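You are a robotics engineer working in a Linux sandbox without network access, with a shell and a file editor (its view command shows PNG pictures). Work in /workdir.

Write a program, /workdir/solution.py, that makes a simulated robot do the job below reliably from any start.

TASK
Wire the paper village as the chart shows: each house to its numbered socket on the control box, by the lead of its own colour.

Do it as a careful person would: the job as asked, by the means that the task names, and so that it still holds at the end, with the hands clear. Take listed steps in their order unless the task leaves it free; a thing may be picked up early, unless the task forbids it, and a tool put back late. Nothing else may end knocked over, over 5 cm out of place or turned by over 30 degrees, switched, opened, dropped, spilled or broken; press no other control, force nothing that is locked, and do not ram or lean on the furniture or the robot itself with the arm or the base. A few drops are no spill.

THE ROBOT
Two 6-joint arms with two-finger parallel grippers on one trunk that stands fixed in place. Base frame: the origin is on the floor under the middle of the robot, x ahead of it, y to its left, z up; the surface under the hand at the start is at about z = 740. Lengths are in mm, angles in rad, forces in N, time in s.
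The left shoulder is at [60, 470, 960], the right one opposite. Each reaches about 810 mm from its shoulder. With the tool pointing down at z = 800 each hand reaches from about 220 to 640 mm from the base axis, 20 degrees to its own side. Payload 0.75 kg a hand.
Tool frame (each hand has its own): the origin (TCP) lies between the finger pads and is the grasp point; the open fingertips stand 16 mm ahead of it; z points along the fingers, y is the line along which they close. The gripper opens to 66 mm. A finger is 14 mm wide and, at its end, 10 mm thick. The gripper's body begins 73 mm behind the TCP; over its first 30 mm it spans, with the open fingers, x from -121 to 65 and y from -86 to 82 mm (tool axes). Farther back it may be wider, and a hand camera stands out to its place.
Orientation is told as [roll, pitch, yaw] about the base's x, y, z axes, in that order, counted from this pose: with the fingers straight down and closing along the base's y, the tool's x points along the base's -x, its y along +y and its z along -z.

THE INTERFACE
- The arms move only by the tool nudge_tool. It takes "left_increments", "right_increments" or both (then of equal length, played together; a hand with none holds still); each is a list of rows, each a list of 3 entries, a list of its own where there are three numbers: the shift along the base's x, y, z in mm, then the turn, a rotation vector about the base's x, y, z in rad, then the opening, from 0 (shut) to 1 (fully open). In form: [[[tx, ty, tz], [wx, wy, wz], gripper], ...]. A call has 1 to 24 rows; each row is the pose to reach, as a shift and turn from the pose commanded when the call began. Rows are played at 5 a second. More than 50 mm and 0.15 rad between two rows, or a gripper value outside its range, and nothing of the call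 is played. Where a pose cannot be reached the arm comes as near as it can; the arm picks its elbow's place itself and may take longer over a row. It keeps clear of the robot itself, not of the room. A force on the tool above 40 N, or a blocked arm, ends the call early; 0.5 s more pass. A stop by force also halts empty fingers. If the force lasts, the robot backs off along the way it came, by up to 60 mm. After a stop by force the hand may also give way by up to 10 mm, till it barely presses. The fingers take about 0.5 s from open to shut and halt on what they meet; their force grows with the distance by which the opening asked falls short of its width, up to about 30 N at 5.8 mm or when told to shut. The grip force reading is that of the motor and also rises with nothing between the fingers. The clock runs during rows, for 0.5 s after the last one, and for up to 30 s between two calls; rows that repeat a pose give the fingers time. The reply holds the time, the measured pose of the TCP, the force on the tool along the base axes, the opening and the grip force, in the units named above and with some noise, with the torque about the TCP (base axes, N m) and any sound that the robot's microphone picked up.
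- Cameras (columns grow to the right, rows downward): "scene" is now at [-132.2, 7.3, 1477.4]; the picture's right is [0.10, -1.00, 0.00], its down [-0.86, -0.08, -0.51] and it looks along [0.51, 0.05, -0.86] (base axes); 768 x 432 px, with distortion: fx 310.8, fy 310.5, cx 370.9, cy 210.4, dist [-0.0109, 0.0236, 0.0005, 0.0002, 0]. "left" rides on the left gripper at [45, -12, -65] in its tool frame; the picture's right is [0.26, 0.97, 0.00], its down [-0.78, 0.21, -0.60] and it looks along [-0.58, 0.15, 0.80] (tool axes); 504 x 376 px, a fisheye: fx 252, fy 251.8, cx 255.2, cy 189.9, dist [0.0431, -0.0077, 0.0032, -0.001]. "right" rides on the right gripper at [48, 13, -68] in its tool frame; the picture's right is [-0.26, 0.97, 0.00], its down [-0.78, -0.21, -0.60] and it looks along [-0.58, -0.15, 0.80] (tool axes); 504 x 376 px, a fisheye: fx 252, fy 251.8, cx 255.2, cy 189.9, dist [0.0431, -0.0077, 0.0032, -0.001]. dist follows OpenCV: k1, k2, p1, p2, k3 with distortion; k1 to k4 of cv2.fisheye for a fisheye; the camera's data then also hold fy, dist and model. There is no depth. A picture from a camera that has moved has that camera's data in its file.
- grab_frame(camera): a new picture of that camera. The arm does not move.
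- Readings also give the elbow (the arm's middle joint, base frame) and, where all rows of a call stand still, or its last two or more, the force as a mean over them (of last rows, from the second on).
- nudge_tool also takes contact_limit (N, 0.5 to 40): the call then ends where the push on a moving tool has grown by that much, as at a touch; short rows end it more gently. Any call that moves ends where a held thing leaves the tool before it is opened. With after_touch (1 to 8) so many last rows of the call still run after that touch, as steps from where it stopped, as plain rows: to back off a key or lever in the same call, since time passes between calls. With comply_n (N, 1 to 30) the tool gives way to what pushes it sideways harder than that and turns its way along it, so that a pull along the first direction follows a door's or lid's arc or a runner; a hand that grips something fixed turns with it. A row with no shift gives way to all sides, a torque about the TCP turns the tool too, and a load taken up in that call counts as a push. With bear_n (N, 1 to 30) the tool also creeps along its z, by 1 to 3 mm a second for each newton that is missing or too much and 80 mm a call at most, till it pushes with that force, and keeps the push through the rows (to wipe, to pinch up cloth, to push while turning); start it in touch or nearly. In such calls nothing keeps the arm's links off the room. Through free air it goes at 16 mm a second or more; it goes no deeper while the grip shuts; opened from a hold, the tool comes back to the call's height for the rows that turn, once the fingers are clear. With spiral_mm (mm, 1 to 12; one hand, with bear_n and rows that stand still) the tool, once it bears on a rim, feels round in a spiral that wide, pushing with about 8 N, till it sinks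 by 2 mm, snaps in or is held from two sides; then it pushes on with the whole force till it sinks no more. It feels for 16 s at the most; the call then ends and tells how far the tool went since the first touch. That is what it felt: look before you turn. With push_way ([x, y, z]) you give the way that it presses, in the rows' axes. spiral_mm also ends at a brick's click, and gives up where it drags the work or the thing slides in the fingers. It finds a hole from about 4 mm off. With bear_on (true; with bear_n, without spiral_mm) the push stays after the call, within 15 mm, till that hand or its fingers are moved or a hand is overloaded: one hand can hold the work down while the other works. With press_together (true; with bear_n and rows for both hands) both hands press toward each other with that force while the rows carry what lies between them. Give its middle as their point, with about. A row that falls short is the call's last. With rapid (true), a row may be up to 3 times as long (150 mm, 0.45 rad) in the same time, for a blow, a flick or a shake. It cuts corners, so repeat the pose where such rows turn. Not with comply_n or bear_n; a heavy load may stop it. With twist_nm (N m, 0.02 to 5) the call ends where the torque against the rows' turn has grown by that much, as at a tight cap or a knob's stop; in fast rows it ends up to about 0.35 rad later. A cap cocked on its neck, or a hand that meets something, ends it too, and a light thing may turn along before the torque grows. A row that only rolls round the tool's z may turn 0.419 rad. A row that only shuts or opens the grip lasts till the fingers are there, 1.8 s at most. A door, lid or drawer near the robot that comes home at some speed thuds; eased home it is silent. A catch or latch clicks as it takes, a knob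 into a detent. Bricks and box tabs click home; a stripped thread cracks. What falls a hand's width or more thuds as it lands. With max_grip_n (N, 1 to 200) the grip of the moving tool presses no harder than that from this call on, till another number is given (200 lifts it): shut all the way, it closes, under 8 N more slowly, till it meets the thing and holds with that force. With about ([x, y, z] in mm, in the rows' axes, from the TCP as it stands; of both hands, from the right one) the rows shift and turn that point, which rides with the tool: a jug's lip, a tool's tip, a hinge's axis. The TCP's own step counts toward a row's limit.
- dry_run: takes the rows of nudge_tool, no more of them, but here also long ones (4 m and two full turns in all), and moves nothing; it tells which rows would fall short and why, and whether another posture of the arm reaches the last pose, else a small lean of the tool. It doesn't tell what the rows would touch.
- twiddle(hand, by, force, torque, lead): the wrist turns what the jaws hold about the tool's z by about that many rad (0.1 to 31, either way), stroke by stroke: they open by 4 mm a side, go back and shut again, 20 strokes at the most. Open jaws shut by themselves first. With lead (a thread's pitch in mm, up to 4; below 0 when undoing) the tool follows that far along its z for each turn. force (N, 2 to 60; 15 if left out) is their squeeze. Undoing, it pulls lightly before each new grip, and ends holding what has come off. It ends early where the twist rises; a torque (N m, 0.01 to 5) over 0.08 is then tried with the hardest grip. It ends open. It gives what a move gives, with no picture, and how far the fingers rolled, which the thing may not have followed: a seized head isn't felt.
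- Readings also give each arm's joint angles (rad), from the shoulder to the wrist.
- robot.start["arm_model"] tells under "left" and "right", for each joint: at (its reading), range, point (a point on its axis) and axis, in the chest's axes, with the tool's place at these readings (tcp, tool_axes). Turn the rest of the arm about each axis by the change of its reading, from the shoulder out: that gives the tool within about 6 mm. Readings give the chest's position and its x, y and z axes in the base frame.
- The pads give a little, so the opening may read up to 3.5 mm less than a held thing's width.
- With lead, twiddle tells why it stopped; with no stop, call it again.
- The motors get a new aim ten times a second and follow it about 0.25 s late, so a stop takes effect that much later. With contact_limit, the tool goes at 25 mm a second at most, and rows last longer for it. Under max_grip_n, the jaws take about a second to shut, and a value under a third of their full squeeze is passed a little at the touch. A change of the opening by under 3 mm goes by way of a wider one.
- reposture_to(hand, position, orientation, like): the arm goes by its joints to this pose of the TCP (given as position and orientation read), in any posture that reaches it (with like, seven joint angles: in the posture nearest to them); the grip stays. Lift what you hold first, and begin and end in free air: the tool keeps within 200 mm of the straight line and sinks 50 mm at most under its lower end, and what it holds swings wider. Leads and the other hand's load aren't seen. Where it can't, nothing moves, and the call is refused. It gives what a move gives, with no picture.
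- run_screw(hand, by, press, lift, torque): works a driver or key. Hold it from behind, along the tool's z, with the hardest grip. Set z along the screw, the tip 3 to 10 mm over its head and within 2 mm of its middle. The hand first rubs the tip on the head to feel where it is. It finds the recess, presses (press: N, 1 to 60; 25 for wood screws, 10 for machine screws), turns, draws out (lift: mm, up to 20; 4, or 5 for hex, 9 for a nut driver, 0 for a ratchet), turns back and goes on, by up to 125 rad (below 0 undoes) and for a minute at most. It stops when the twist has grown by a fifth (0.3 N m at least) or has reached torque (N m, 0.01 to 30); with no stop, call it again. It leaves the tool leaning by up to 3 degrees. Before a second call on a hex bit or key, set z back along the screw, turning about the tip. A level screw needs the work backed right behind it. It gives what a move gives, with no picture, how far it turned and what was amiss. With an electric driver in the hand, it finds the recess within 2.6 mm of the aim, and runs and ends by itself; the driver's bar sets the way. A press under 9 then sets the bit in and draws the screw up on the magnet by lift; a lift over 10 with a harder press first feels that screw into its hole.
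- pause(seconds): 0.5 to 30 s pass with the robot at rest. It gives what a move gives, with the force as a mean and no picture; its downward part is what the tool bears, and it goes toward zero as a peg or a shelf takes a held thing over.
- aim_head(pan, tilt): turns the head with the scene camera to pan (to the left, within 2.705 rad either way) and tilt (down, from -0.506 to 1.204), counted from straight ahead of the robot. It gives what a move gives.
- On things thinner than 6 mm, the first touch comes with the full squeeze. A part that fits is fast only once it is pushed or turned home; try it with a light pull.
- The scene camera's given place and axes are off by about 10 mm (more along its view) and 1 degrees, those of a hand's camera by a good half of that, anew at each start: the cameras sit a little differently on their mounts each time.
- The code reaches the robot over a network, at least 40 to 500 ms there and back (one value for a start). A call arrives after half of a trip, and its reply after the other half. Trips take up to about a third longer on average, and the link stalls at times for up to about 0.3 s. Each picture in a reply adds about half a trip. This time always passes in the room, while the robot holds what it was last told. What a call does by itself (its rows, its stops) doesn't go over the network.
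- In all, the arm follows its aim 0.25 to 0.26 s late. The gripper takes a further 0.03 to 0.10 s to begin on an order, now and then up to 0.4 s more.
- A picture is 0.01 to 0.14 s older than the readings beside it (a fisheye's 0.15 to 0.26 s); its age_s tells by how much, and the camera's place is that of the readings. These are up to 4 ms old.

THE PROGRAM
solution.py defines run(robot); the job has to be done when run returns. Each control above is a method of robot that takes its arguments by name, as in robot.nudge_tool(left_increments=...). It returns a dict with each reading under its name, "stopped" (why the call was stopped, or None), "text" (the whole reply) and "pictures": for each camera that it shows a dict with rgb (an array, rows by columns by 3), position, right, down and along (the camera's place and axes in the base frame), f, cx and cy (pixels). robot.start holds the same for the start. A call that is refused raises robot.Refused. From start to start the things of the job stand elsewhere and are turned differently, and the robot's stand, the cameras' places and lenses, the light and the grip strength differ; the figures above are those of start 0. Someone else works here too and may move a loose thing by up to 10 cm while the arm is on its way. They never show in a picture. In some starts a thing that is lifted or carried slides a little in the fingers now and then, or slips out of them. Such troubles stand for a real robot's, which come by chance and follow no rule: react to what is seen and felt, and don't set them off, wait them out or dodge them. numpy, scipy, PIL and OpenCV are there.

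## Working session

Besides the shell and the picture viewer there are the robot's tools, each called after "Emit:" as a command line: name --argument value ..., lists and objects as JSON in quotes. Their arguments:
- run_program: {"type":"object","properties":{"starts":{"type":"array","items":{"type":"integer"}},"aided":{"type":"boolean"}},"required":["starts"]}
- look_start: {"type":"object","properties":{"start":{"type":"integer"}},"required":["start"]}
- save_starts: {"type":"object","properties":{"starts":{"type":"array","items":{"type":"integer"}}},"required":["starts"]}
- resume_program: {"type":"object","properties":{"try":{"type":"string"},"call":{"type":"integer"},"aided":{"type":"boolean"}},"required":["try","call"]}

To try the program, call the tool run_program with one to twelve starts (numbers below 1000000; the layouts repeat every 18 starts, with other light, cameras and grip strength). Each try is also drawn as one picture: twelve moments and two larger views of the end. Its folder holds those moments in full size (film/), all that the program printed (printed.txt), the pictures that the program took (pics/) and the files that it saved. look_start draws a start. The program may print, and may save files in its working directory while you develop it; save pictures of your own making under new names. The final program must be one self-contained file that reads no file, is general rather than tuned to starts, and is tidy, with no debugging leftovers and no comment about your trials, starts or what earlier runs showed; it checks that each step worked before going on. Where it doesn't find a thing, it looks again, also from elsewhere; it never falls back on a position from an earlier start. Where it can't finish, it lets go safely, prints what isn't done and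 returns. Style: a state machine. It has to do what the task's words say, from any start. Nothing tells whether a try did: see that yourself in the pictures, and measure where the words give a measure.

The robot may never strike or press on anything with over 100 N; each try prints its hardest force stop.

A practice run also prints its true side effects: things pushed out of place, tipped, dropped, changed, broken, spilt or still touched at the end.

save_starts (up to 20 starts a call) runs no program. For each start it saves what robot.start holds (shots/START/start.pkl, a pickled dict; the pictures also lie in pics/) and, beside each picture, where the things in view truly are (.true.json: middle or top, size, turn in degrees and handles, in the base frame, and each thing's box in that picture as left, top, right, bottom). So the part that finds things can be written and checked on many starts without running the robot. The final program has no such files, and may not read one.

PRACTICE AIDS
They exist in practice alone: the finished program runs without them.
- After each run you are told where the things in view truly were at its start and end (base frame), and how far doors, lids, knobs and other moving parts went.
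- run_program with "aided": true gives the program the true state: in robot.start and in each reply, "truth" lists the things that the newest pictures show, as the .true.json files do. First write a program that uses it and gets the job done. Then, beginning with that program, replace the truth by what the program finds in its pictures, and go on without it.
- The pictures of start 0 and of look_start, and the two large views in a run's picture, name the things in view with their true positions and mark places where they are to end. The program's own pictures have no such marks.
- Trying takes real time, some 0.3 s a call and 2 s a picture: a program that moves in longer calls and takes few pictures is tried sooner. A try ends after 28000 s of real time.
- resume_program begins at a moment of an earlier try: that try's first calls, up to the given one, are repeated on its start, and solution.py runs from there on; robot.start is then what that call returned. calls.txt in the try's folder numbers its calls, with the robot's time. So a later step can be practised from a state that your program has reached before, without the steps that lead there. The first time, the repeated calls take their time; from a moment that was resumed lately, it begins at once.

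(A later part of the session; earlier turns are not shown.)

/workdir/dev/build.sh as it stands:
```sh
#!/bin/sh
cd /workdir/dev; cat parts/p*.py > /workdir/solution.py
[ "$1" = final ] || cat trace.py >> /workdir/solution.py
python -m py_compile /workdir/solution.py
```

```bash
cd /workdir/dev; cat parts/p7*.py
```

```text
# ---------------------------------------------------------------- room to move

STAND_BLOCKS = [[[-300, -900, 0], [172, 900, 835]], [[-300, -900, 0], [900, -625, 2000]],
                [[0, 400, 0], [130, 540, 1010]], [[0, -540, 0], [130, -400, 1010]]]
VILLAGE_BLOCKS = ([[[-3, -450, 0], [130, 340, 12]], [[0, -425, 0], [110, 315, 52]], [[0, -102, 0], [110, 102, 66]],
                   [[36, -176, 0], [66, -144, 170]], [[-300, 490, 0], [300, 900, 70]]]
                  + [[[8, y - 46, 0], [100, y + 46, 147]] for y in HOLE_Y[HOUSES]]
                  + [[[45, y - 20, 0], [85, y + 20, 170]] for y in HOLE_Y[HOUSES]])
HAND_BODY = np.vstack([grid([-22, 30], np.linspace(-84, 84, 9), [-73, -103]),
                       grid([50, 67], [-28, 28], [-70, -88]),
                       grid([-40, 0, 40], [-40, 40], [-150, -200]),
                       grid([-55, -120], [-21, 21], [-110]), grid([-97], [-21, 21], [-98])])
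BODY_MARGIN = 5.0


def hand_points(opening):
    """Points on the hand's surface in the tool frame, and the margin that each is given."""
    fingers = [[sx * (7 + 0.3 * back), sy * (opening / 2 + 9 + 0.3 * back), 16 - back]
               for back in (0, 10, 20, 32, 50) for sx in (-1, 1) for sy in (-1, 1)]
    return np.vstack([fingers, HAND_BODY]), np.r_[np.zeros(len(fingers)), np.full(len(HAND_BODY), BODY_MARGIN)]


def distance_to(blocks, points):
    x, y, z = np.moveaxis(points, -1, 0)
    return np.min([np.maximum(np.maximum(np.maximum(x0 - x, x - x1), np.maximum(y0 - y, y - y1)),
                              np.maximum(z0 - z, z - z1)) for (x0, y0, z0), (x1, y1, z1) in blocks], axis=0)


class Room:
    """What the hands have to keep clear of: the village with its seated plugs, the table and the robot's stand."""

    def __init__(self, village, seated):
        self.village = village
        self.blocks = VILLAGE_BLOCKS + [[HOLES[hole] - [44, 9, 9], HOLES[hole] + [0, 9, 9]] for hole in seated]

    def clearance(self, poses, opening):
        tcp, tool = frame_of(poses)
        points, margins = hand_points(opening)
        points = tcp[..., None, :] + points @ transposed(tool)
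        distance = np.minimum(distance_to(self.blocks, to_village(self.village, points)),
                              distance_to(STAND_BLOCKS, points))
        over_table = np.where(margins > 0, points[..., 2] - TABLE_Z - 10, np.inf)
        return (np.minimum(distance, over_table) - margins).min(-1)

    def allows(self, arm, poses, opening, margin=0.0):
        return arm.reaches(poses) & (self.clearance(poses, opening) > margin)

    def way(self, arm, goal):
        """The corners of the best way from the hand's pose to the goal, over the leads; None if there is none."""
        start, goal = arm.pose(), arm.unwound(goal)
        opening = max(arm.opening, arm.width)
        middle = self.village[0] - TABLE_DEPTH / 2
        allowed = min(0, self.clearance(start, opening), max(self.clearance(goal, opening), -BODY_MARGIN)) - 2
        close_by = np.linalg.norm((goal - start)[:2]) < 40 and abs(goal[3] - start[3]) < 0.45
        heights = (0, 860, 950) if close_by else (860, 900, 950)
        best, least = None, np.inf
        for height, pull_start, pull_goal in product(heights, (0, 0.3, 0.7), (0, 0.3, 0.7)):
            corners = [np.r_[end[0] + pull * (middle - end[0]), end[1], max(end[2], height), end[3:]]
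                       for end, pull in ((start, pull_start), (goal, pull_goal))]
            poses = route([start, *corners, goal], 15)
            clearance = self.clearance(poses, opening)
            cost = len(poses) + 0.3 * np.maximum(25 - clearance, 0).sum() + 20 * (~arm.reaches(poses)).sum()
            if clearance.min() > allowed and cost < least:
                best, least = [*corners, goal], cost
        return best


# ---------------------------------------------------------------- poses for picking and plugging

PICK_OPENING = 24.0
HOVER = 45.0
LIFT = 80.0
DRAW_DEPTHS = np.array([90.0, 130.0, 170.0, 210.0])
PLUG_STANCES = np.radians(grid(np.arange(5, 36, 5), np.arange(-20, 21, 5)))
CABLE_STANCES = np.radians([[5, 0], [20, 0], [5, -10], [5, 10]])
ROLLS = np.radians([0, -5, 5, -10, 10, -15, 15, -20, 20, -25, 25, -30, 30])
DETOUR_COST = 20.0


def pick_pose(centre, yaw, stance, above):
    """The pose with the fingers astride a lying plug, so many mm above where their tips meet the table.

    A stance is the lean and the roll of the hand.
    """
    yaw, lean, roll = np.broadcast_arrays(yaw, stance[..., 0], stance[..., 1])
    depth = (5 * np.cos(lean) + 7 * np.sin(lean)) * np.cos(roll) + 13 * np.abs(np.sin(roll))
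    rise = depth - (LYING_Z - TABLE_Z) + above
    upward = UP - np.tan(roll)[..., None] * heading(yaw + np.pi / 2)
    point = centre - BEHIND_CENTRE * heading(yaw) + rise[..., None] * upward
    return np.concatenate([point, np.stack([yaw, lean, roll], -1)], -1)


def can_pick(room, arm, centre, yaw, stance, margin=0.0):
    return np.all([room.allows(arm, pick_pose(centre, yaw, stance, above), PICK_OPENING, margin)
                   for above in (0, HOVER / 2, HOVER)], axis=0)


def plug_pose(village, hole, held_at, lean, roll, offset):
    """The pose that brings the held plug in line with the hole, this far from its seat in the village's axes."""
    pose = np.r_[from_village(village, HOLES[hole] - [PLUG_HALF, 0, 0] + offset), village[3], lean, roll]
    return shifted(pose, frame_of(pose)[1] @ (GRASP - held_at))


def roll_for(room, arm, hole, held_at, lean):
    """The least roll with which the arm can seat the plug, or None."""
    poses = np.array([[plug_pose(room.village, hole, held_at, lean, roll, [-gap, 0, 0]) for gap in (2, 30)]
                      for roll in ROLLS])
    possible = room.allows(arm, poses, 14).all(1)
    return ROLLS[possible.argmax()] if possible.any() else None


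def usual_roll(room, arm, hole, lean):
    return roll_for(room, arm, hole, Hold(lean).centre, lean)


def room_for_fingers(table, colour, centres, yaws):
    """The least distance from where the fingers and the plug would be to a lead of another colour."""
    along, across = grid([-10, -3, 4], [-13, -6, 0, 6, 13]).T[..., None]
    yaws = np.asarray(yaws)[..., None]
    points = centres[..., None, :] + along * heading(yaws) + across * heading(yaws + np.pi / 2)
    return table.room_at(colour, points).min(-1)


def crowding(table, colour, points, yaws):
    """The cost of gripping a cable here, where another lead could be caught: the more so before a seated plug."""
    to_seat = cdist(points, table.seats).min(1, initial=np.inf)
    return 2 * np.maximum(9 - room_for_fingers(table, colour, points, yaws), 0) + np.maximum(75 - to_seat, 0)


class Pick:
    """The best way for one arm to pick up a plug for a hole: straight to it, or only to a better place."""

    def __init__(self, room, arm, plug, hole, margin=0.0):
        self.arm, self.plug, self.hole, self.colour = arm, plug, hole, plug.colour
        leans, rolls = np.degrees(PLUG_STANCES.T)
        costs = ((leans - 25) / 10) ** 2 + (rolls / 8) ** 2
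        costs[~can_pick(room, arm, plug.centre, plug.yaw, PLUG_STANCES, margin)] = np.inf
        detours = np.full(len(costs), DETOUR_COST)
        for lean in np.unique(leans[np.isfinite(costs)]):
            roll = usual_roll(room, arm, hole, np.radians(lean))
            if roll is not None:
                detours[leans == lean] = (np.degrees(roll) / 12) ** 2
        best = (costs + detours).argmin()
        self.stance, self.cost = PLUG_STANCES[best], costs[best] + detours[best]

    def pose(self, above):
        return pick_pose(self.plug.centre, self.plug.yaw, self.stance, above)


class Nudge:
    """The best way for one arm to grip a plug that sits in its hole, so as to push it home."""

    def __init__(self, room, arm, colour, hole, gap):
        self.arm, self.colour, self.hole, self.gap = arm, colour, hole, gap
        self.cost, self.lean = np.inf, None
        for lean in np.radians([25, 30, 20, 35, 15, 40]):
            roll = usual_roll(room, arm, hole, lean)
            if roll is not None and abs(roll) < self.cost:
                self.cost, self.lean = abs(roll), lean


def draws(village, points, plugs, anchors):
    """Places to take each point of a cable to, and their costs.

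    The plugs, trailing behind, should come well into the open, and a seated end must be left slack.
    """
    lengths = lengths_along(points, np.vstack([plugs, anchors]))[..., None]
    targets = points[:, None] * LEFT + grid(village[0] - DRAW_DEPTHS, np.arange(-180, 181, 60), [LYING_Z])
    costs = np.linalg.norm(targets - points[:, None], axis=2) / 100
    for plug, length in zip(plugs, lengths):
        drawn = np.maximum(np.linalg.norm(targets + LIFT * UP - plug, axis=2) - length, 0)
        ends = to_village(village, plug + drawn[..., None] * unit(targets - plug))
        astray = ((ends[..., 0] + TABLE_DEPTH / 2) / 35) ** 2 + np.maximum(abs(ends[..., 1] - MIDDLE_Y) - 330, 0) / 20
        costs += (astray + np.maximum(60 - drawn, 0) / 6 + ((length - 110) / 80) ** 2) / len(plugs)
    for anchor, length in zip(anchors, lengths[len(plugs):]):
        slack = np.minimum(length, LEAD_LENGTH - lengths[0]) - 20
        for places in (points[:, None], targets):
            costs += np.maximum(np.linalg.norm(places + LIFT * UP - anchor, axis=2) - slack, 0) / 2
    return targets, costs


class Tug:
    """The best way for one arm to draw plugs that can't be picked up into the open by their cable."""

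    def __init__(self, room, arm, table, colour, cable, plugs, anchors, shunned):
        self.arm, self.colour, self.cost = arm, colour, np.inf
        points, yaws, doubts = cable
        targets, costs = draws(room.village, points, plugs, anchors)
        yaws = np.array([yaws, yaws + np.pi])
        grips = crowding(table, colour, points, yaws) + (points[:, 2] - LYING_Z) / 25 + 5 * doubts
        grips += 8 * (cdist(points, shunned) < 25).sum(1)
        totals = []
        for extra, stance in enumerate(CABLE_STANCES):
            twist = np.abs(arm.solve(pick_pose(points, yaws, stance, 0))[0][..., 5] - arm.joints[5])
            possible = can_pick(room, arm, points, yaws, stance, 3.0)
            totals.append(costs + np.where(possible, grips + 2 * extra + 0.3 * twist, np.inf)[..., None])
        totals = np.array(totals)
        best_first = np.argsort(totals, axis=None)[:min(np.isfinite(totals).sum(), 500)]
        for stance, way, point, target in zip(*np.unravel_index(best_first, totals.shape)):
            self.stance, self.yaw = CABLE_STANCES[stance], yaws[way, point]
            self.point, self.target = points[point], targets[point, target]
            if room.allows(arm, route(self.path(), 25), PICK_OPENING).all():
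                self.cost = totals[stance, way, point, target]
                break

    def pose(self, above):
        return pick_pose(self.point, self.yaw, self.stance, above)

    def path(self):
        top = self.pose(max(LIFT + LYING_Z - self.point[2], 30))
        return [top, *(pick_pose(self.target, self.yaw, self.stance, above) for above in (LIFT, 28))]
```

```bash
cd /workdir/dev; cat parts/p8*.py
```

```text
# ---------------------------------------------------------------- the job

MOST_ROUNDS = 70
MOST_HINDRANCES = 20
ROW_LIMIT = 24
SEAT_GAP = 4.0
DOUBTFUL_GAP = {hole: 1.6 if hole in HOUSES else 1.1 for hole in HOUSES + SOCKETS}
FARTHEST_PERCH = 460.0
FREE = np.zeros(3)
AIMS = ((0, 1), (0, 2.5), (1.5, 2), (-1.5, 2), (0, 4), (0, -1))
PUSH_PROFILE = np.array([0.3, 0.5, 0.7, 0.9, 1.0, 1.0, 1.0, 0.7, 0.4, 0.1])
LOOKOUTS = ((-130, 220, 1030, -15, -11, 0), (-60, 260, 980, 10, -15, 0), (-130, 260, 1000, 15, -32, 0),
            (-100, 140, 940, 0, -8, 0))


def degrees_pose(x, y, z, yaw, lean, roll):
    return np.r_[x, y, z, np.radians([yaw, lean, roll])]


class Hindered(Exception):
    """A motion was stopped, or there is no way for it."""


class Wiring:
    """The state machine. Each state is a method that returns the next state, or None at the end."""

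    def __init__(self, robot):
        self.robot = robot
        self.arms = [Arm(side, robot.start) for side in SIDES]
        self.views = []
        self.village = None
        self.wanted = {}
        self.seated = set()
        self.heard = set()
        self.inspected = False
        self.counts = Counter()
        self.bad_places = {colour: np.zeros((0, 3)) for colour in COLOURS}
        self.table = self.step = self.hold = None

    def run(self):
        state = self.find_village
        while state:
            try:
                state = state()
            except (Hindered, self.robot.Refused) as trouble:
                print("hindered:", trouble)
                self.counts["hindrances"] += 1
                state = self.recover if self.counts["hindrances"] < MOST_HINDRANCES + 5 else self.report

    # ------------------------------------------------------------ moving and looking

    @property
    def room(self):
        return Room(self.village, self.seated)

    def send(self, rows):
        reply = self.robot.nudge_tool(**{arm.side + "_increments": rows[arm] for arm in rows})
        self.heard.update(re.findall(r"snap|pop", " ".join(re.findall(r"heard:.*", reply["text"]))))
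        for arm in self.arms:
            arm.read(reply)
        if reply["stopped"]:
            for arm in rows:
                arm.note_stop()
            raise Hindered(reply["stopped"])

    def move(self, corners, pace=35, bearing=FREE):
        """Move these arms together, each through its corners, by at most pace mm a row."""
        if not corners:
            return
        paths = {arm: route([arm.origin(), *map(arm.unwound, poses)], pace) for arm, poses in corners.items()}
        rows = np.arange(max(map(len, paths.values())) + 1)
        for part in np.array_split(rows, -(-len(rows) // ROW_LIMIT)):
            self.send({arm: arm.rows(path[np.minimum(part, len(path) - 1)], bearing, 0.0)
                       for arm, path in paths.items()})

    def travel(self, goals, pace=35):
        ways = {arm: self.room.way(arm, goal) for arm, goal in goals.items()
                if np.abs((arm.pose() - arm.unwound(goal)) * [1, 1, 1, 100, 100, 100]).max() > 8}
        if any(way is None for way in ways.values()):
            raise Hindered("no free way")
        self.move(ways, pace)

    def settle(self, arm, pose, tolerance):
        for _ in range(3):
            if np.abs(arm.pose() - pose)[:3].max() < tolerance:
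                break
            self.move({arm: [pose]}, 15)

    def set_fingers(self, arm, opening):
        arm.opening = opening
        self.send({arm: [[[0, 0, 0], [0, 0, 0], opening / FULL_OPENING]] * 2})

    def look(self, arm):
        return View(arm, self.robot.grab_frame(camera=arm.side)["pictures"][arm.side])

    def look_and_adjust(self, arm):
        view = self.look(arm)
        view.holes = match_holes(view, self.village, 12)
        view.note_holes()
        if view.holes:
            self.village = adjust(self.arms, self.village)
            view.update()
        return view

    def look_for_plugs(self, arm, colour):
        view = self.look_and_adjust(arm)
        table = Table(self.village, self.seated, [colour])
        table.add(view)
        return table.plugs(colour)

    def beside(self, x, y, z, yaw, lean, roll):
        """For both arms, poses mirrored about the middle of the row of houses; x and y count from there."""
        poses = {}
        for arm in self.arms:
            for further in range(0, 200, 15):
                place = [x, MIDDLE_Y + arm.sign * (y + further), z - TABLE_Z]
                poses[arm] = degrees_pose(*from_village(self.village, np.array(place)),
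                                          arm.sign * yaw, lean, arm.sign * roll)
                if arm.reaches(poses[arm]):
                    break
        return poses

    def make_room(self, arm, places):
        """Park the other arm clear of the places where this one is going to work."""
        for other, perch in self.beside(*LOOKOUTS[0]).items():
            if other is not arm:
                outward = max(other.sign * perch[1], *(other.sign * place[1] + 260 for place in places))
                perch[1] = other.sign * min(outward, FARTHEST_PERCH)
                self.travel({other: perch})

    def holding(self):
        return not isinstance(self.step, Tug) and self.step.arm.opening == 0 and 8 < self.step.arm.width < 14.5

    def shun(self, place):
        self.bad_places[self.step.colour] = np.vstack([self.bad_places[self.step.colour], place])

    def setback(self, what):
        print(f"{self.step.colour} lead: {what}")
        self.counts[self.step.colour] += 1

    # ------------------------------------------------------------ states: getting to know the scene

    def find_village(self):
        again = self.counts["surveys"]
        self.counts["surveys"] += 1
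        if again > 2:
            return self.finish
        for arm in self.arms:
            arm.forget_corrections()
        self.views = [View(arm, self.robot.start["pictures"][arm.side]) for arm in self.arms]
        for x, y, z, lean in ((400, 0, 990, 55), (360, 0, 900, 40), (330, -70, 920, 35), (330, 70, 920, 35)):
            self.move({arm: [degrees_pose(x, y + arm.sign * (130 + 30 * again) - 30, z, 0, lean - 8 * again, 0)]
                       for arm in self.arms})
            for arm in self.arms:
                view = self.look(arm)
                view.holes = match_row_of_holes(view)
                self.views.append(view)
            if z < 950 and all(any(view.holes for view in self.views if view.arm is arm) for arm in self.arms):
                break
        best = max(self.views, key=lambda view: len(view.holes))
        if not best.holes:
            return self.find_village
        places = best.on_plane(np.array(list(best.holes.values())), (TABLE_Z + HOLE_Z) * UP, UP)
        guess = np.r_[(places - HOLES[list(best.holes)]).mean(0), 0.0]
        self.village = calibrate(self.arms, self.views, guess)
        return self.measure_arms

    def measure_arms(self):
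        for place in ((-110, 260, 850, -25, 22, 8), (-110, 190, 830, 40, 25, -15), (-110, 250, 815, 70, 12, -20),
                      (-130, 270, 900, 0, 5, 10)):
            self.travel(self.beside(*place))
            self.views += [self.look(arm) for arm in self.arms]
        self.village = calibrate(self.arms, self.views, self.village)
        for arm in self.arms:
            if len(arm.sightings) < 10:
                return self.find_village
            arm.white = white_of([view for view in self.views if view.arm is arm], self.village)
        return self.read_chart

    def read_chart(self):
        for place in (None, (-90, 130, 1010, 0, 60, 0), (-60, 240, 1040, -15, 50, 0), (-130, 170, 960, 15, 55, 0)):
            if place:
                self.travel(self.beside(*place))
                self.views += [self.look_and_adjust(arm) for arm in self.arms]
            houses = house_colours(self.views, self.village)
            readings = Counter(tuple(row) for row in (chart_colours(view, self.village) for view in self.views) if row)
            if houses and readings:
                sockets = readings.most_common(1)[0][0]
                self.wanted = dict(zip(HOUSES + SOCKETS, houses + list(sockets)))
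                print("houses:", *houses, "- sockets 1 to 5:", *sockets)
                self.views = []
                return self.look_over_table
        return self.find_village

    # ------------------------------------------------------------ states: what to do next

    def holes_of(self, colour, seated):
        return [hole for hole in self.wanted if self.wanted[hole] == colour and (hole in self.seated) == seated]

    def look_over_table(self):
        self.step = None
        self.counts["rounds"] += 1
        if "pop" in self.heard or len(self.seated) == len(HOLES):
            return self.inspect
        if self.counts["rounds"] > MOST_ROUNDS:
            return self.finish
        loose = Counter(colour for hole, colour in self.wanted.items() if hole not in self.seated)
        begun = {colour for colour in loose if loose[colour] == 1}
        self.table = Table(self.village, self.seated, begun if begun and not self.counts["searches"] else loose)
        for place in LOOKOUTS:
            self.travel(self.beside(*place))
            for arm in self.arms:
                self.table.add(self.look(arm))
            found = {colour: self.table.plugs(colour)[:loose[colour]] for colour in self.table.colours}
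            picks = {plug: self.picks_of(plug, plugs) for plugs in found.values() for plug in plugs}
            if sum(plug.likeness > 0.54 and bool(picks[plug]) for plug in picks) == sum(map(loose.get, found)):
                break
        for colour, plugs in found.items():
            found[colour] = [plug for plug in plugs if picks[plug] or plug.likeness > 0.5]
        if any(not found[colour] for colour in begun) and not self.inspected:
            return self.inspect
        self.step = self.choose_step(found, picks)
        if self.step:
            self.inspected = False
            return self.approach if isinstance(self.step, Pick) else self.tug
        self.counts["searches"] += 1
        return self.inspect if self.counts["searches"] < 5 else self.finish

    def choose_step(self, found, picks):
        """Free the plugs that can't be picked up, then take the leads in turn from the village outward."""
        steps = []
        for colour, plugs in found.items():
            stuck = [plug.centre for plug in plugs if not picks[plug]]
            anchors = from_village(self.village, HOLES[self.holes_of(colour, True)])
            unseen = 2 - len(anchors) - len(plugs)
            rank = 4 * self.counts[colour] + 15 * unseen - 60 * len(anchors) - 20 * bool(stuck)
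            steps += [(rank + min(self.village[0] - plug.centre[0] for plug in plugs) / 6 + pick.cost / 3, pick)
                      for plug in plugs for pick in picks[plug]]
            if not plugs and self.inspected:
                stuck, rank = self.table.far_end(colour, anchors), rank + 100
            if stuck:
                cable = self.table.cable(colour)
                tugs = [Tug(self.room, arm, self.table, colour, cable, np.array(stuck), anchors,
                            self.bad_places[colour]) for arm in self.arms]
                steps += [(rank + 10 * self.counts[colour, "tugs"] - 5 + min(tug.cost, 200) / 10, tug)
                          for tug in tugs if np.isfinite(tug.cost)]
        return min(steps, key=lambda entry: entry[0])[1] if steps else None

    def picks_of(self, plug, plugs):
        """The possible picks of this plug; their cost includes the ways of the whole lead and the crowding."""
        tries = (np.linalg.norm(self.bad_places[plug.colour] - plug.centre, axis=1) < 25).sum()
        holes = self.holes_of(plug.colour, False)
        places = dict(zip(holes, from_village(self.village, HOLES[holes])))
        picks = []
        for arm, hole in product(self.arms, holes if tries < 2 else []):
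            pick = Pick(self.room, arm, plug, hole, 1.5)
            pick.cost += np.linalg.norm(plug.centre - places[hole]) / 15
            pick.cost += 2.5 * max(0, 7 - room_for_fingers(self.table, plug.colour, plug.centre, plug.yaw))
            for other, other_hole in product(set(plugs) - {plug}, set(holes) - {hole}):
                pick.cost += np.linalg.norm(other.centre - places[other_hole]) / 15
                pick.cost += max(0, np.linalg.norm(other.centre - places[hole]) - LEAD_LENGTH) / 5
            if np.isfinite(pick.cost):
                picks.append(pick)
        return picks

    # ------------------------------------------------------------ states: one plug

    def touch_down(self):
        """From above the step's place, set the fingertips lightly on the table and shut them."""
        step, arm = self.step, self.step.arm
        self.move({arm: [step.pose(25), step.pose(11)]}, 15)
        self.settle(arm, step.pose(11), 3.0)
        for above in (-2.5, -5.5, -8.5):
            self.move({arm: [step.pose(above)]}, 6, -UP)
            if arm.load > 5.5:
                break
        if arm.load > 15:
            self.send({arm: arm.rows([arm.origin()] * 2, -UP, 10 - arm.load)})
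        self.set_fingers(arm, 0)

    def tug(self):
        step, arm = self.step, self.step.arm
        self.counts[step.colour, "tugs"] += 1
        self.shun(step.point)
        self.make_room(arm, [step.point, step.target])
        arm.opening = PICK_OPENING
        self.travel({arm: step.pose(HOVER)})
        view = self.look_and_adjust(arm)
        self.table.add(view)
        points, yaws, doubts = self.table.cable(step.colour, [view])
        yaws = np.full_like(yaws, step.yaw)
        misses = np.linalg.norm(points - step.point, axis=1) + 4 * doubts
        near = (misses < 22) & can_pick(self.room, arm, points, yaws, step.stance)
        if near.any():
            step.point = points[near][(misses + crowding(self.table, step.colour, points, yaws))[near].argmin()]
        self.touch_down()
        if arm.width > 0.5:
            self.move({arm: step.path()}, 20)
        else:
            self.setback("cable not gripped")
        self.set_fingers(arm, PICK_OPENING)
        return self.look_over_table

    def approach(self):
        arm, colour, hole = self.step.arm, self.step.colour, self.step.hole
        self.make_room(arm, [self.step.plug.centre, from_village(self.village, HOLES[hole])])
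        arm.opening = PICK_OPENING
        for _ in range(3):
            expected = self.step.plug
            self.travel({arm: self.step.pose(HOVER)})
            plugs = self.look_for_plugs(arm, colour)
            plug = min(plugs, key=lambda plug: expected.off_sight(plug.centre), default=None)
            if plug is None or np.linalg.norm(plug.centre - expected.centre) > 130:
                break
            plug.meet(expected)
            self.step = Pick(self.room, arm, plug, hole)
            if np.isinf(self.step.cost):
                break
            if np.linalg.norm(plug.centre - expected.centre) < 20 and abs(wrap(plug.yaw - expected.yaw)) < 0.3:
                return self.grasp
        self.setback("no plug where it can be picked up")
        self.shun(expected.centre)
        return self.look_over_table

    def grasp(self):
        step, arm = self.step, self.step.arm
        self.touch_down()
        if not self.holding():
            self.setback("plug not gripped")
            self.shun(step.plug.centre)
            self.set_fingers(arm, PICK_OPENING)
            self.move({arm: [step.pose(HOVER)]}, 15)
            return self.look_over_table
        self.move({arm: [step.pose(HOVER)]}, 15)
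        self.hold = Hold(step.stance[0])
        self.hold.measure(self.look(arm), step.colour)
        return self.carry if self.can_seat() else self.lay_down

    def seating_roll(self):
        return roll_for(self.room, self.step.arm, self.step.hole, self.hold.centre, self.hold.lean)

    def can_seat(self):
        return self.holding() and self.hold.is_sound() and self.seating_roll() is not None

    def at_hole(self, gap, aside=0.0, above=0.0):
        return plug_pose(self.village, self.step.hole, self.hold.centre, self.hold.lean, self.seating_roll(),
                         [-gap, aside, above])

    def gap(self):
        """By how many mm the held plug is short of its seat."""
        return (self.at_hole(0) - self.step.arm.pose())[:3] @ heading(self.village[3])

    def press(self, gaps, forces, aside, above):
        """Bring the held plug to these gaps, a row for each, bearing toward the hole with these forces."""
        arm, seat = self.step.arm, self.at_hole(0, aside, above)
        path = np.array([shifted(seat, -gap * heading(self.village[3])) for gap in gaps])
        try:
            self.send({arm: arm.rows(path, heading(self.village[3]), forces)})
        except Hindered as stop:
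            print("push ended early:", stop)

    def push(self, aside=0.0, above=0.0):
        """Push the held plug home if its pin has found the hole. Returns whether it snapped in."""
        self.heard.discard("snap")
        for force, inside in ((12, PIN - 0.5), (20, PIN - 2.5)):
            if self.holding() and self.gap() < inside and "snap" not in self.heard:
                self.press([5, 3, 1, 0, 0, 0, 0, 0, 0, 0], force * PUSH_PROFILE, aside, above)
        return "snap" in self.heard

    def carry(self):
        self.travel({self.step.arm: self.at_hole(PIN + 24, above=20)}, 25)
        return self.insert

    def insert(self):
        step, arm = self.step, self.step.arm
        for aside, above in AIMS:
            self.move({arm: [self.at_hole(PIN + 16, above=-3)]}, 12)
            self.hold.measure(self.look_and_adjust(arm), step.colour)
            if not self.can_seat():
                break
            for gap in (PIN + 9, PIN + 3):
                self.move({arm: [self.at_hole(gap, aside, above)]}, 8)
            self.press([11, 9.5, 8, 6.5, 6.5, 6.5], [0, 0, 1.5, 3, 3, 3], aside, above)
            if self.push(aside, above) or self.gap() < 1.5 or not self.holding():
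                return self.let_go
            self.move({arm: [self.at_hole(PIN + 22)]}, 8)
        self.setback("plug didn't go in")
        return self.lay_down

    def push_home(self):
        """Grip a plug that stands out from its seat, and push it in."""
        step, arm = self.step, self.step.arm
        self.counts[step.hole, "pushes"] += 1
        self.hold = Hold(step.lean)
        goal = self.at_hole(step.gap)
        over = shifted(goal, -HOVER * frame_of(goal)[1][:, 2])
        self.make_room(arm, [goal])
        arm.opening = PICK_OPENING
        self.travel({arm: over})
        self.settle(arm, over, 3.0)
        self.move({arm: [goal]}, 10)
        self.settle(arm, goal, 2.0)
        self.set_fingers(arm, 0)
        if self.push() or self.gap() < 4 or not self.holding():
            return self.let_go
        self.move({arm: [self.at_hole(PIN + 22)]}, 8)
        return self.insert

    def let_go(self):
        step, arm = self.step, self.step.arm
        self.set_fingers(arm, 20)
        self.move({arm: [shifted(arm.pose(), -35 * arm.frame()[1][:, 2])]}, 12)
        gap = gap_of([self.look(arm)], self.village, step.hole, step.colour)
        if gap is None or gap > SEAT_GAP:
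            self.setback("plug not seen in its seat")
            return self.inspect
        self.seated.add(step.hole)
        return self.look_over_table

    def lay_down(self):
        """Lay the held plug on a free place from which it is easy to pick up for its hole."""
        step, arm, room = self.step, self.step.arm, self.room
        if not self.holding():
            self.setback("plug lost")
            self.set_fingers(arm, PICK_OPENING)
            return self.inspect
        spots = grid(self.village[0] - np.arange(70, TABLE_DEPTH - 55, 12), self.village[1] + np.arange(-440, 340, 25),
                     [LYING_Z], np.radians([-70, -35, 0, 35, 70]))
        centres, yaws = spots[:, :3], spots[:, 3]
        here = arm.pose()
        costs = np.linalg.norm(centres - here[:3], axis=1) / 50 + np.abs(wrap(yaws - here[3]))
        costs += 1.5 * np.maximum(14 - room_for_fingers(self.table, step.colour, centres, yaws), 0)
        costs += 4 * (np.linalg.norm(centres[:, None] - self.bad_places[step.colour], axis=2) < 40).sum(1)
        for anchor in from_village(self.village, HOLES[self.holes_of(step.colour, True)]):
            costs += np.maximum(np.linalg.norm(centres - anchor, axis=1) - 400, 0)
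        usual, stance = np.radians([25, 0]), np.array([np.clip(here[4], 0.1, 0.7), 0.0])
        takers = [can_pick(room, other, centres, yaws + turned, usual, 5.0) for other in self.arms
                  if usual_roll(room, other, step.hole, usual[0]) is not None for turned in (-0.25, 0.25)]
        costs += 100 * ~np.reshape(takers, (-1, 2, len(costs))).all(1).any(0)
        costs += 1000 * ~can_pick(room, arm, centres, yaws, stance)
        centre, yaw = centres[costs.argmin()], yaws[costs.argmin()]
        if isinstance(step, Pick):
            self.shun(step.plug.centre)
        self.travel({arm: pick_pose(centre - 20 * heading(yaw), yaw, stance, HOVER)}, 25)
        self.move({arm: [pick_pose(centre, yaw, stance, 2)]}, 10, -UP)
        self.set_fingers(arm, PICK_OPENING)
        self.move({arm: [pick_pose(centre, yaw, stance, HOVER)]}, 15)
        return self.look_over_table

    # ------------------------------------------------------------ states: troubles and the end

    def recover(self):
        """After a stop: back off, lay down what is held, and see what still holds."""
        step = self.step
        if step:
            self.counts[step.colour] += 1
            if self.holding() and self.counts["hindrances"] % 3:
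                pose = step.arm.pose()
                self.move({step.arm: [shifted(pose, 10 * UP - 25 * heading(pose[3]))]}, 8)
                return self.lay_down
            self.set_fingers(step.arm, PICK_OPENING)
        self.move({arm: [shifted(arm.pose(), -35 * arm.frame()[1][:, 2])] for arm in self.arms
                   if arm.pose()[2] < TABLE_Z + 200}, 12)
        if self.counts["hindrances"] > MOST_HINDRANCES:
            return self.finish
        return self.inspect if self.wanted else self.find_village

    def inspect(self):
        """See anew which plugs are seated, and whether one has to be pushed home."""
        self.step = None
        self.heard.clear()
        self.inspected = True
        views = []
        for place in ((-30, 290, 930, 0, 0, 0), (-30, 130, 930, 0, 0, 0), (-90, 220, 890, 0, 15, 0)):
            self.travel(self.beside(*place))
            views += [self.look(arm) for arm in self.arms]
        gaps = {hole: gap_of(views, self.village, hole, colour) for hole, colour in self.wanted.items()}
        gaps = {hole: gap for hole, gap in gaps.items() if gap is not None}
        self.seated = {hole for hole in gaps if gaps[hole] <= SEAT_GAP}
        for hole in sorted(gaps, key=gaps.get, reverse=True):
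            pushes = self.counts[hole, "pushes"]
            if gaps[hole] > DOUBTFUL_GAP[hole] + 0.6 * pushes and pushes < 5:
                room = Room(self.village, self.seated - {hole})
                nudges = [Nudge(room, arm, self.wanted[hole], hole, gaps[hole]) for arm in self.arms]
                self.step = min(nudges, key=lambda nudge: nudge.cost - nudge.arm.sign * HOLE_Y[hole] / 1e4)
                if np.isfinite(self.step.cost):
                    self.seated.discard(hole)
                    return self.push_home
        return self.finish if len(self.seated) == len(HOLES) else self.look_over_table

    def finish(self):
        self.step = None
        if self.wanted:
            self.travel(self.beside(*LOOKOUTS[0]))
        return self.report

    def report(self):
        if not self.wanted:
            print("not done: couldn't make out the village and its chart; nothing is wired")
        elif len(self.seated) == len(HOLES):
            print("done: every house is wired to its socket")
        for hole in sorted(set(self.wanted) - self.seated):
            place = "its house" if hole in HOUSES else f"socket {SOCKETS.index(hole) + 1}"
            print(f"not done: the {self.wanted[hole]} lead isn't plugged into {place}")
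        return None


def run(robot):
    Wiring(robot).run()
```

```bash
cd /workdir/dev; ./build.sh final; python lint.py; wc /workdir/solution.py; cp /workdir/solution.py solution_026.py; rm -rf parts_026; cp -r parts parts_026; grep -n "open(\|import \|trace\|TMAX" /workdir/solution.py; cat t39.py; cat brief.sh; ls /workdir; df -h /workdir | tail -1
```

```text
attrs never read set()
1552 lines
 1551  8474 73716 /workdir/solution.py
7:import re
8:from collections import Counter
9:from functools import cached_property
10:from itertools import combinations, product
12:import cv2
13:import numpy as np
14:from scipy import ndimage
15:from scipy.optimize import least_squares, linear_sum_assignment
16:from scipy.sparse.csgraph import dijkstra
17:from scipy.spatial.distance import cdist
18:from scipy.spatial.transform import Rotation
import glob,cv2,sys
from lib import sheet,label
ims=[]
for r in sys.argv[1:]:
    fs=sorted(glob.glob('/workdir/runs/%s/pics/*right.png'%r))
    for f in fs[-3:]: ims.append(label(cv2.imread(f)[:300,60:,::-1],r[-2:]+' '+f[-13:-4]))
sheet(ims,3,'v/h.png')
#!/bin/sh
# short form of a trace
grep -E "== (approach|tug|grasp|lay_down|push_home|recover|inspect|finish)|hold |press |seat |!!|stopp|pop" $1/trace.txt | grep -v houses: | cut -c1-${2:-150}
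__pycache__
dev
pics
runs
shots
solution.py
start0
/dev/vda        252G  2.8G   79G   4% /
```

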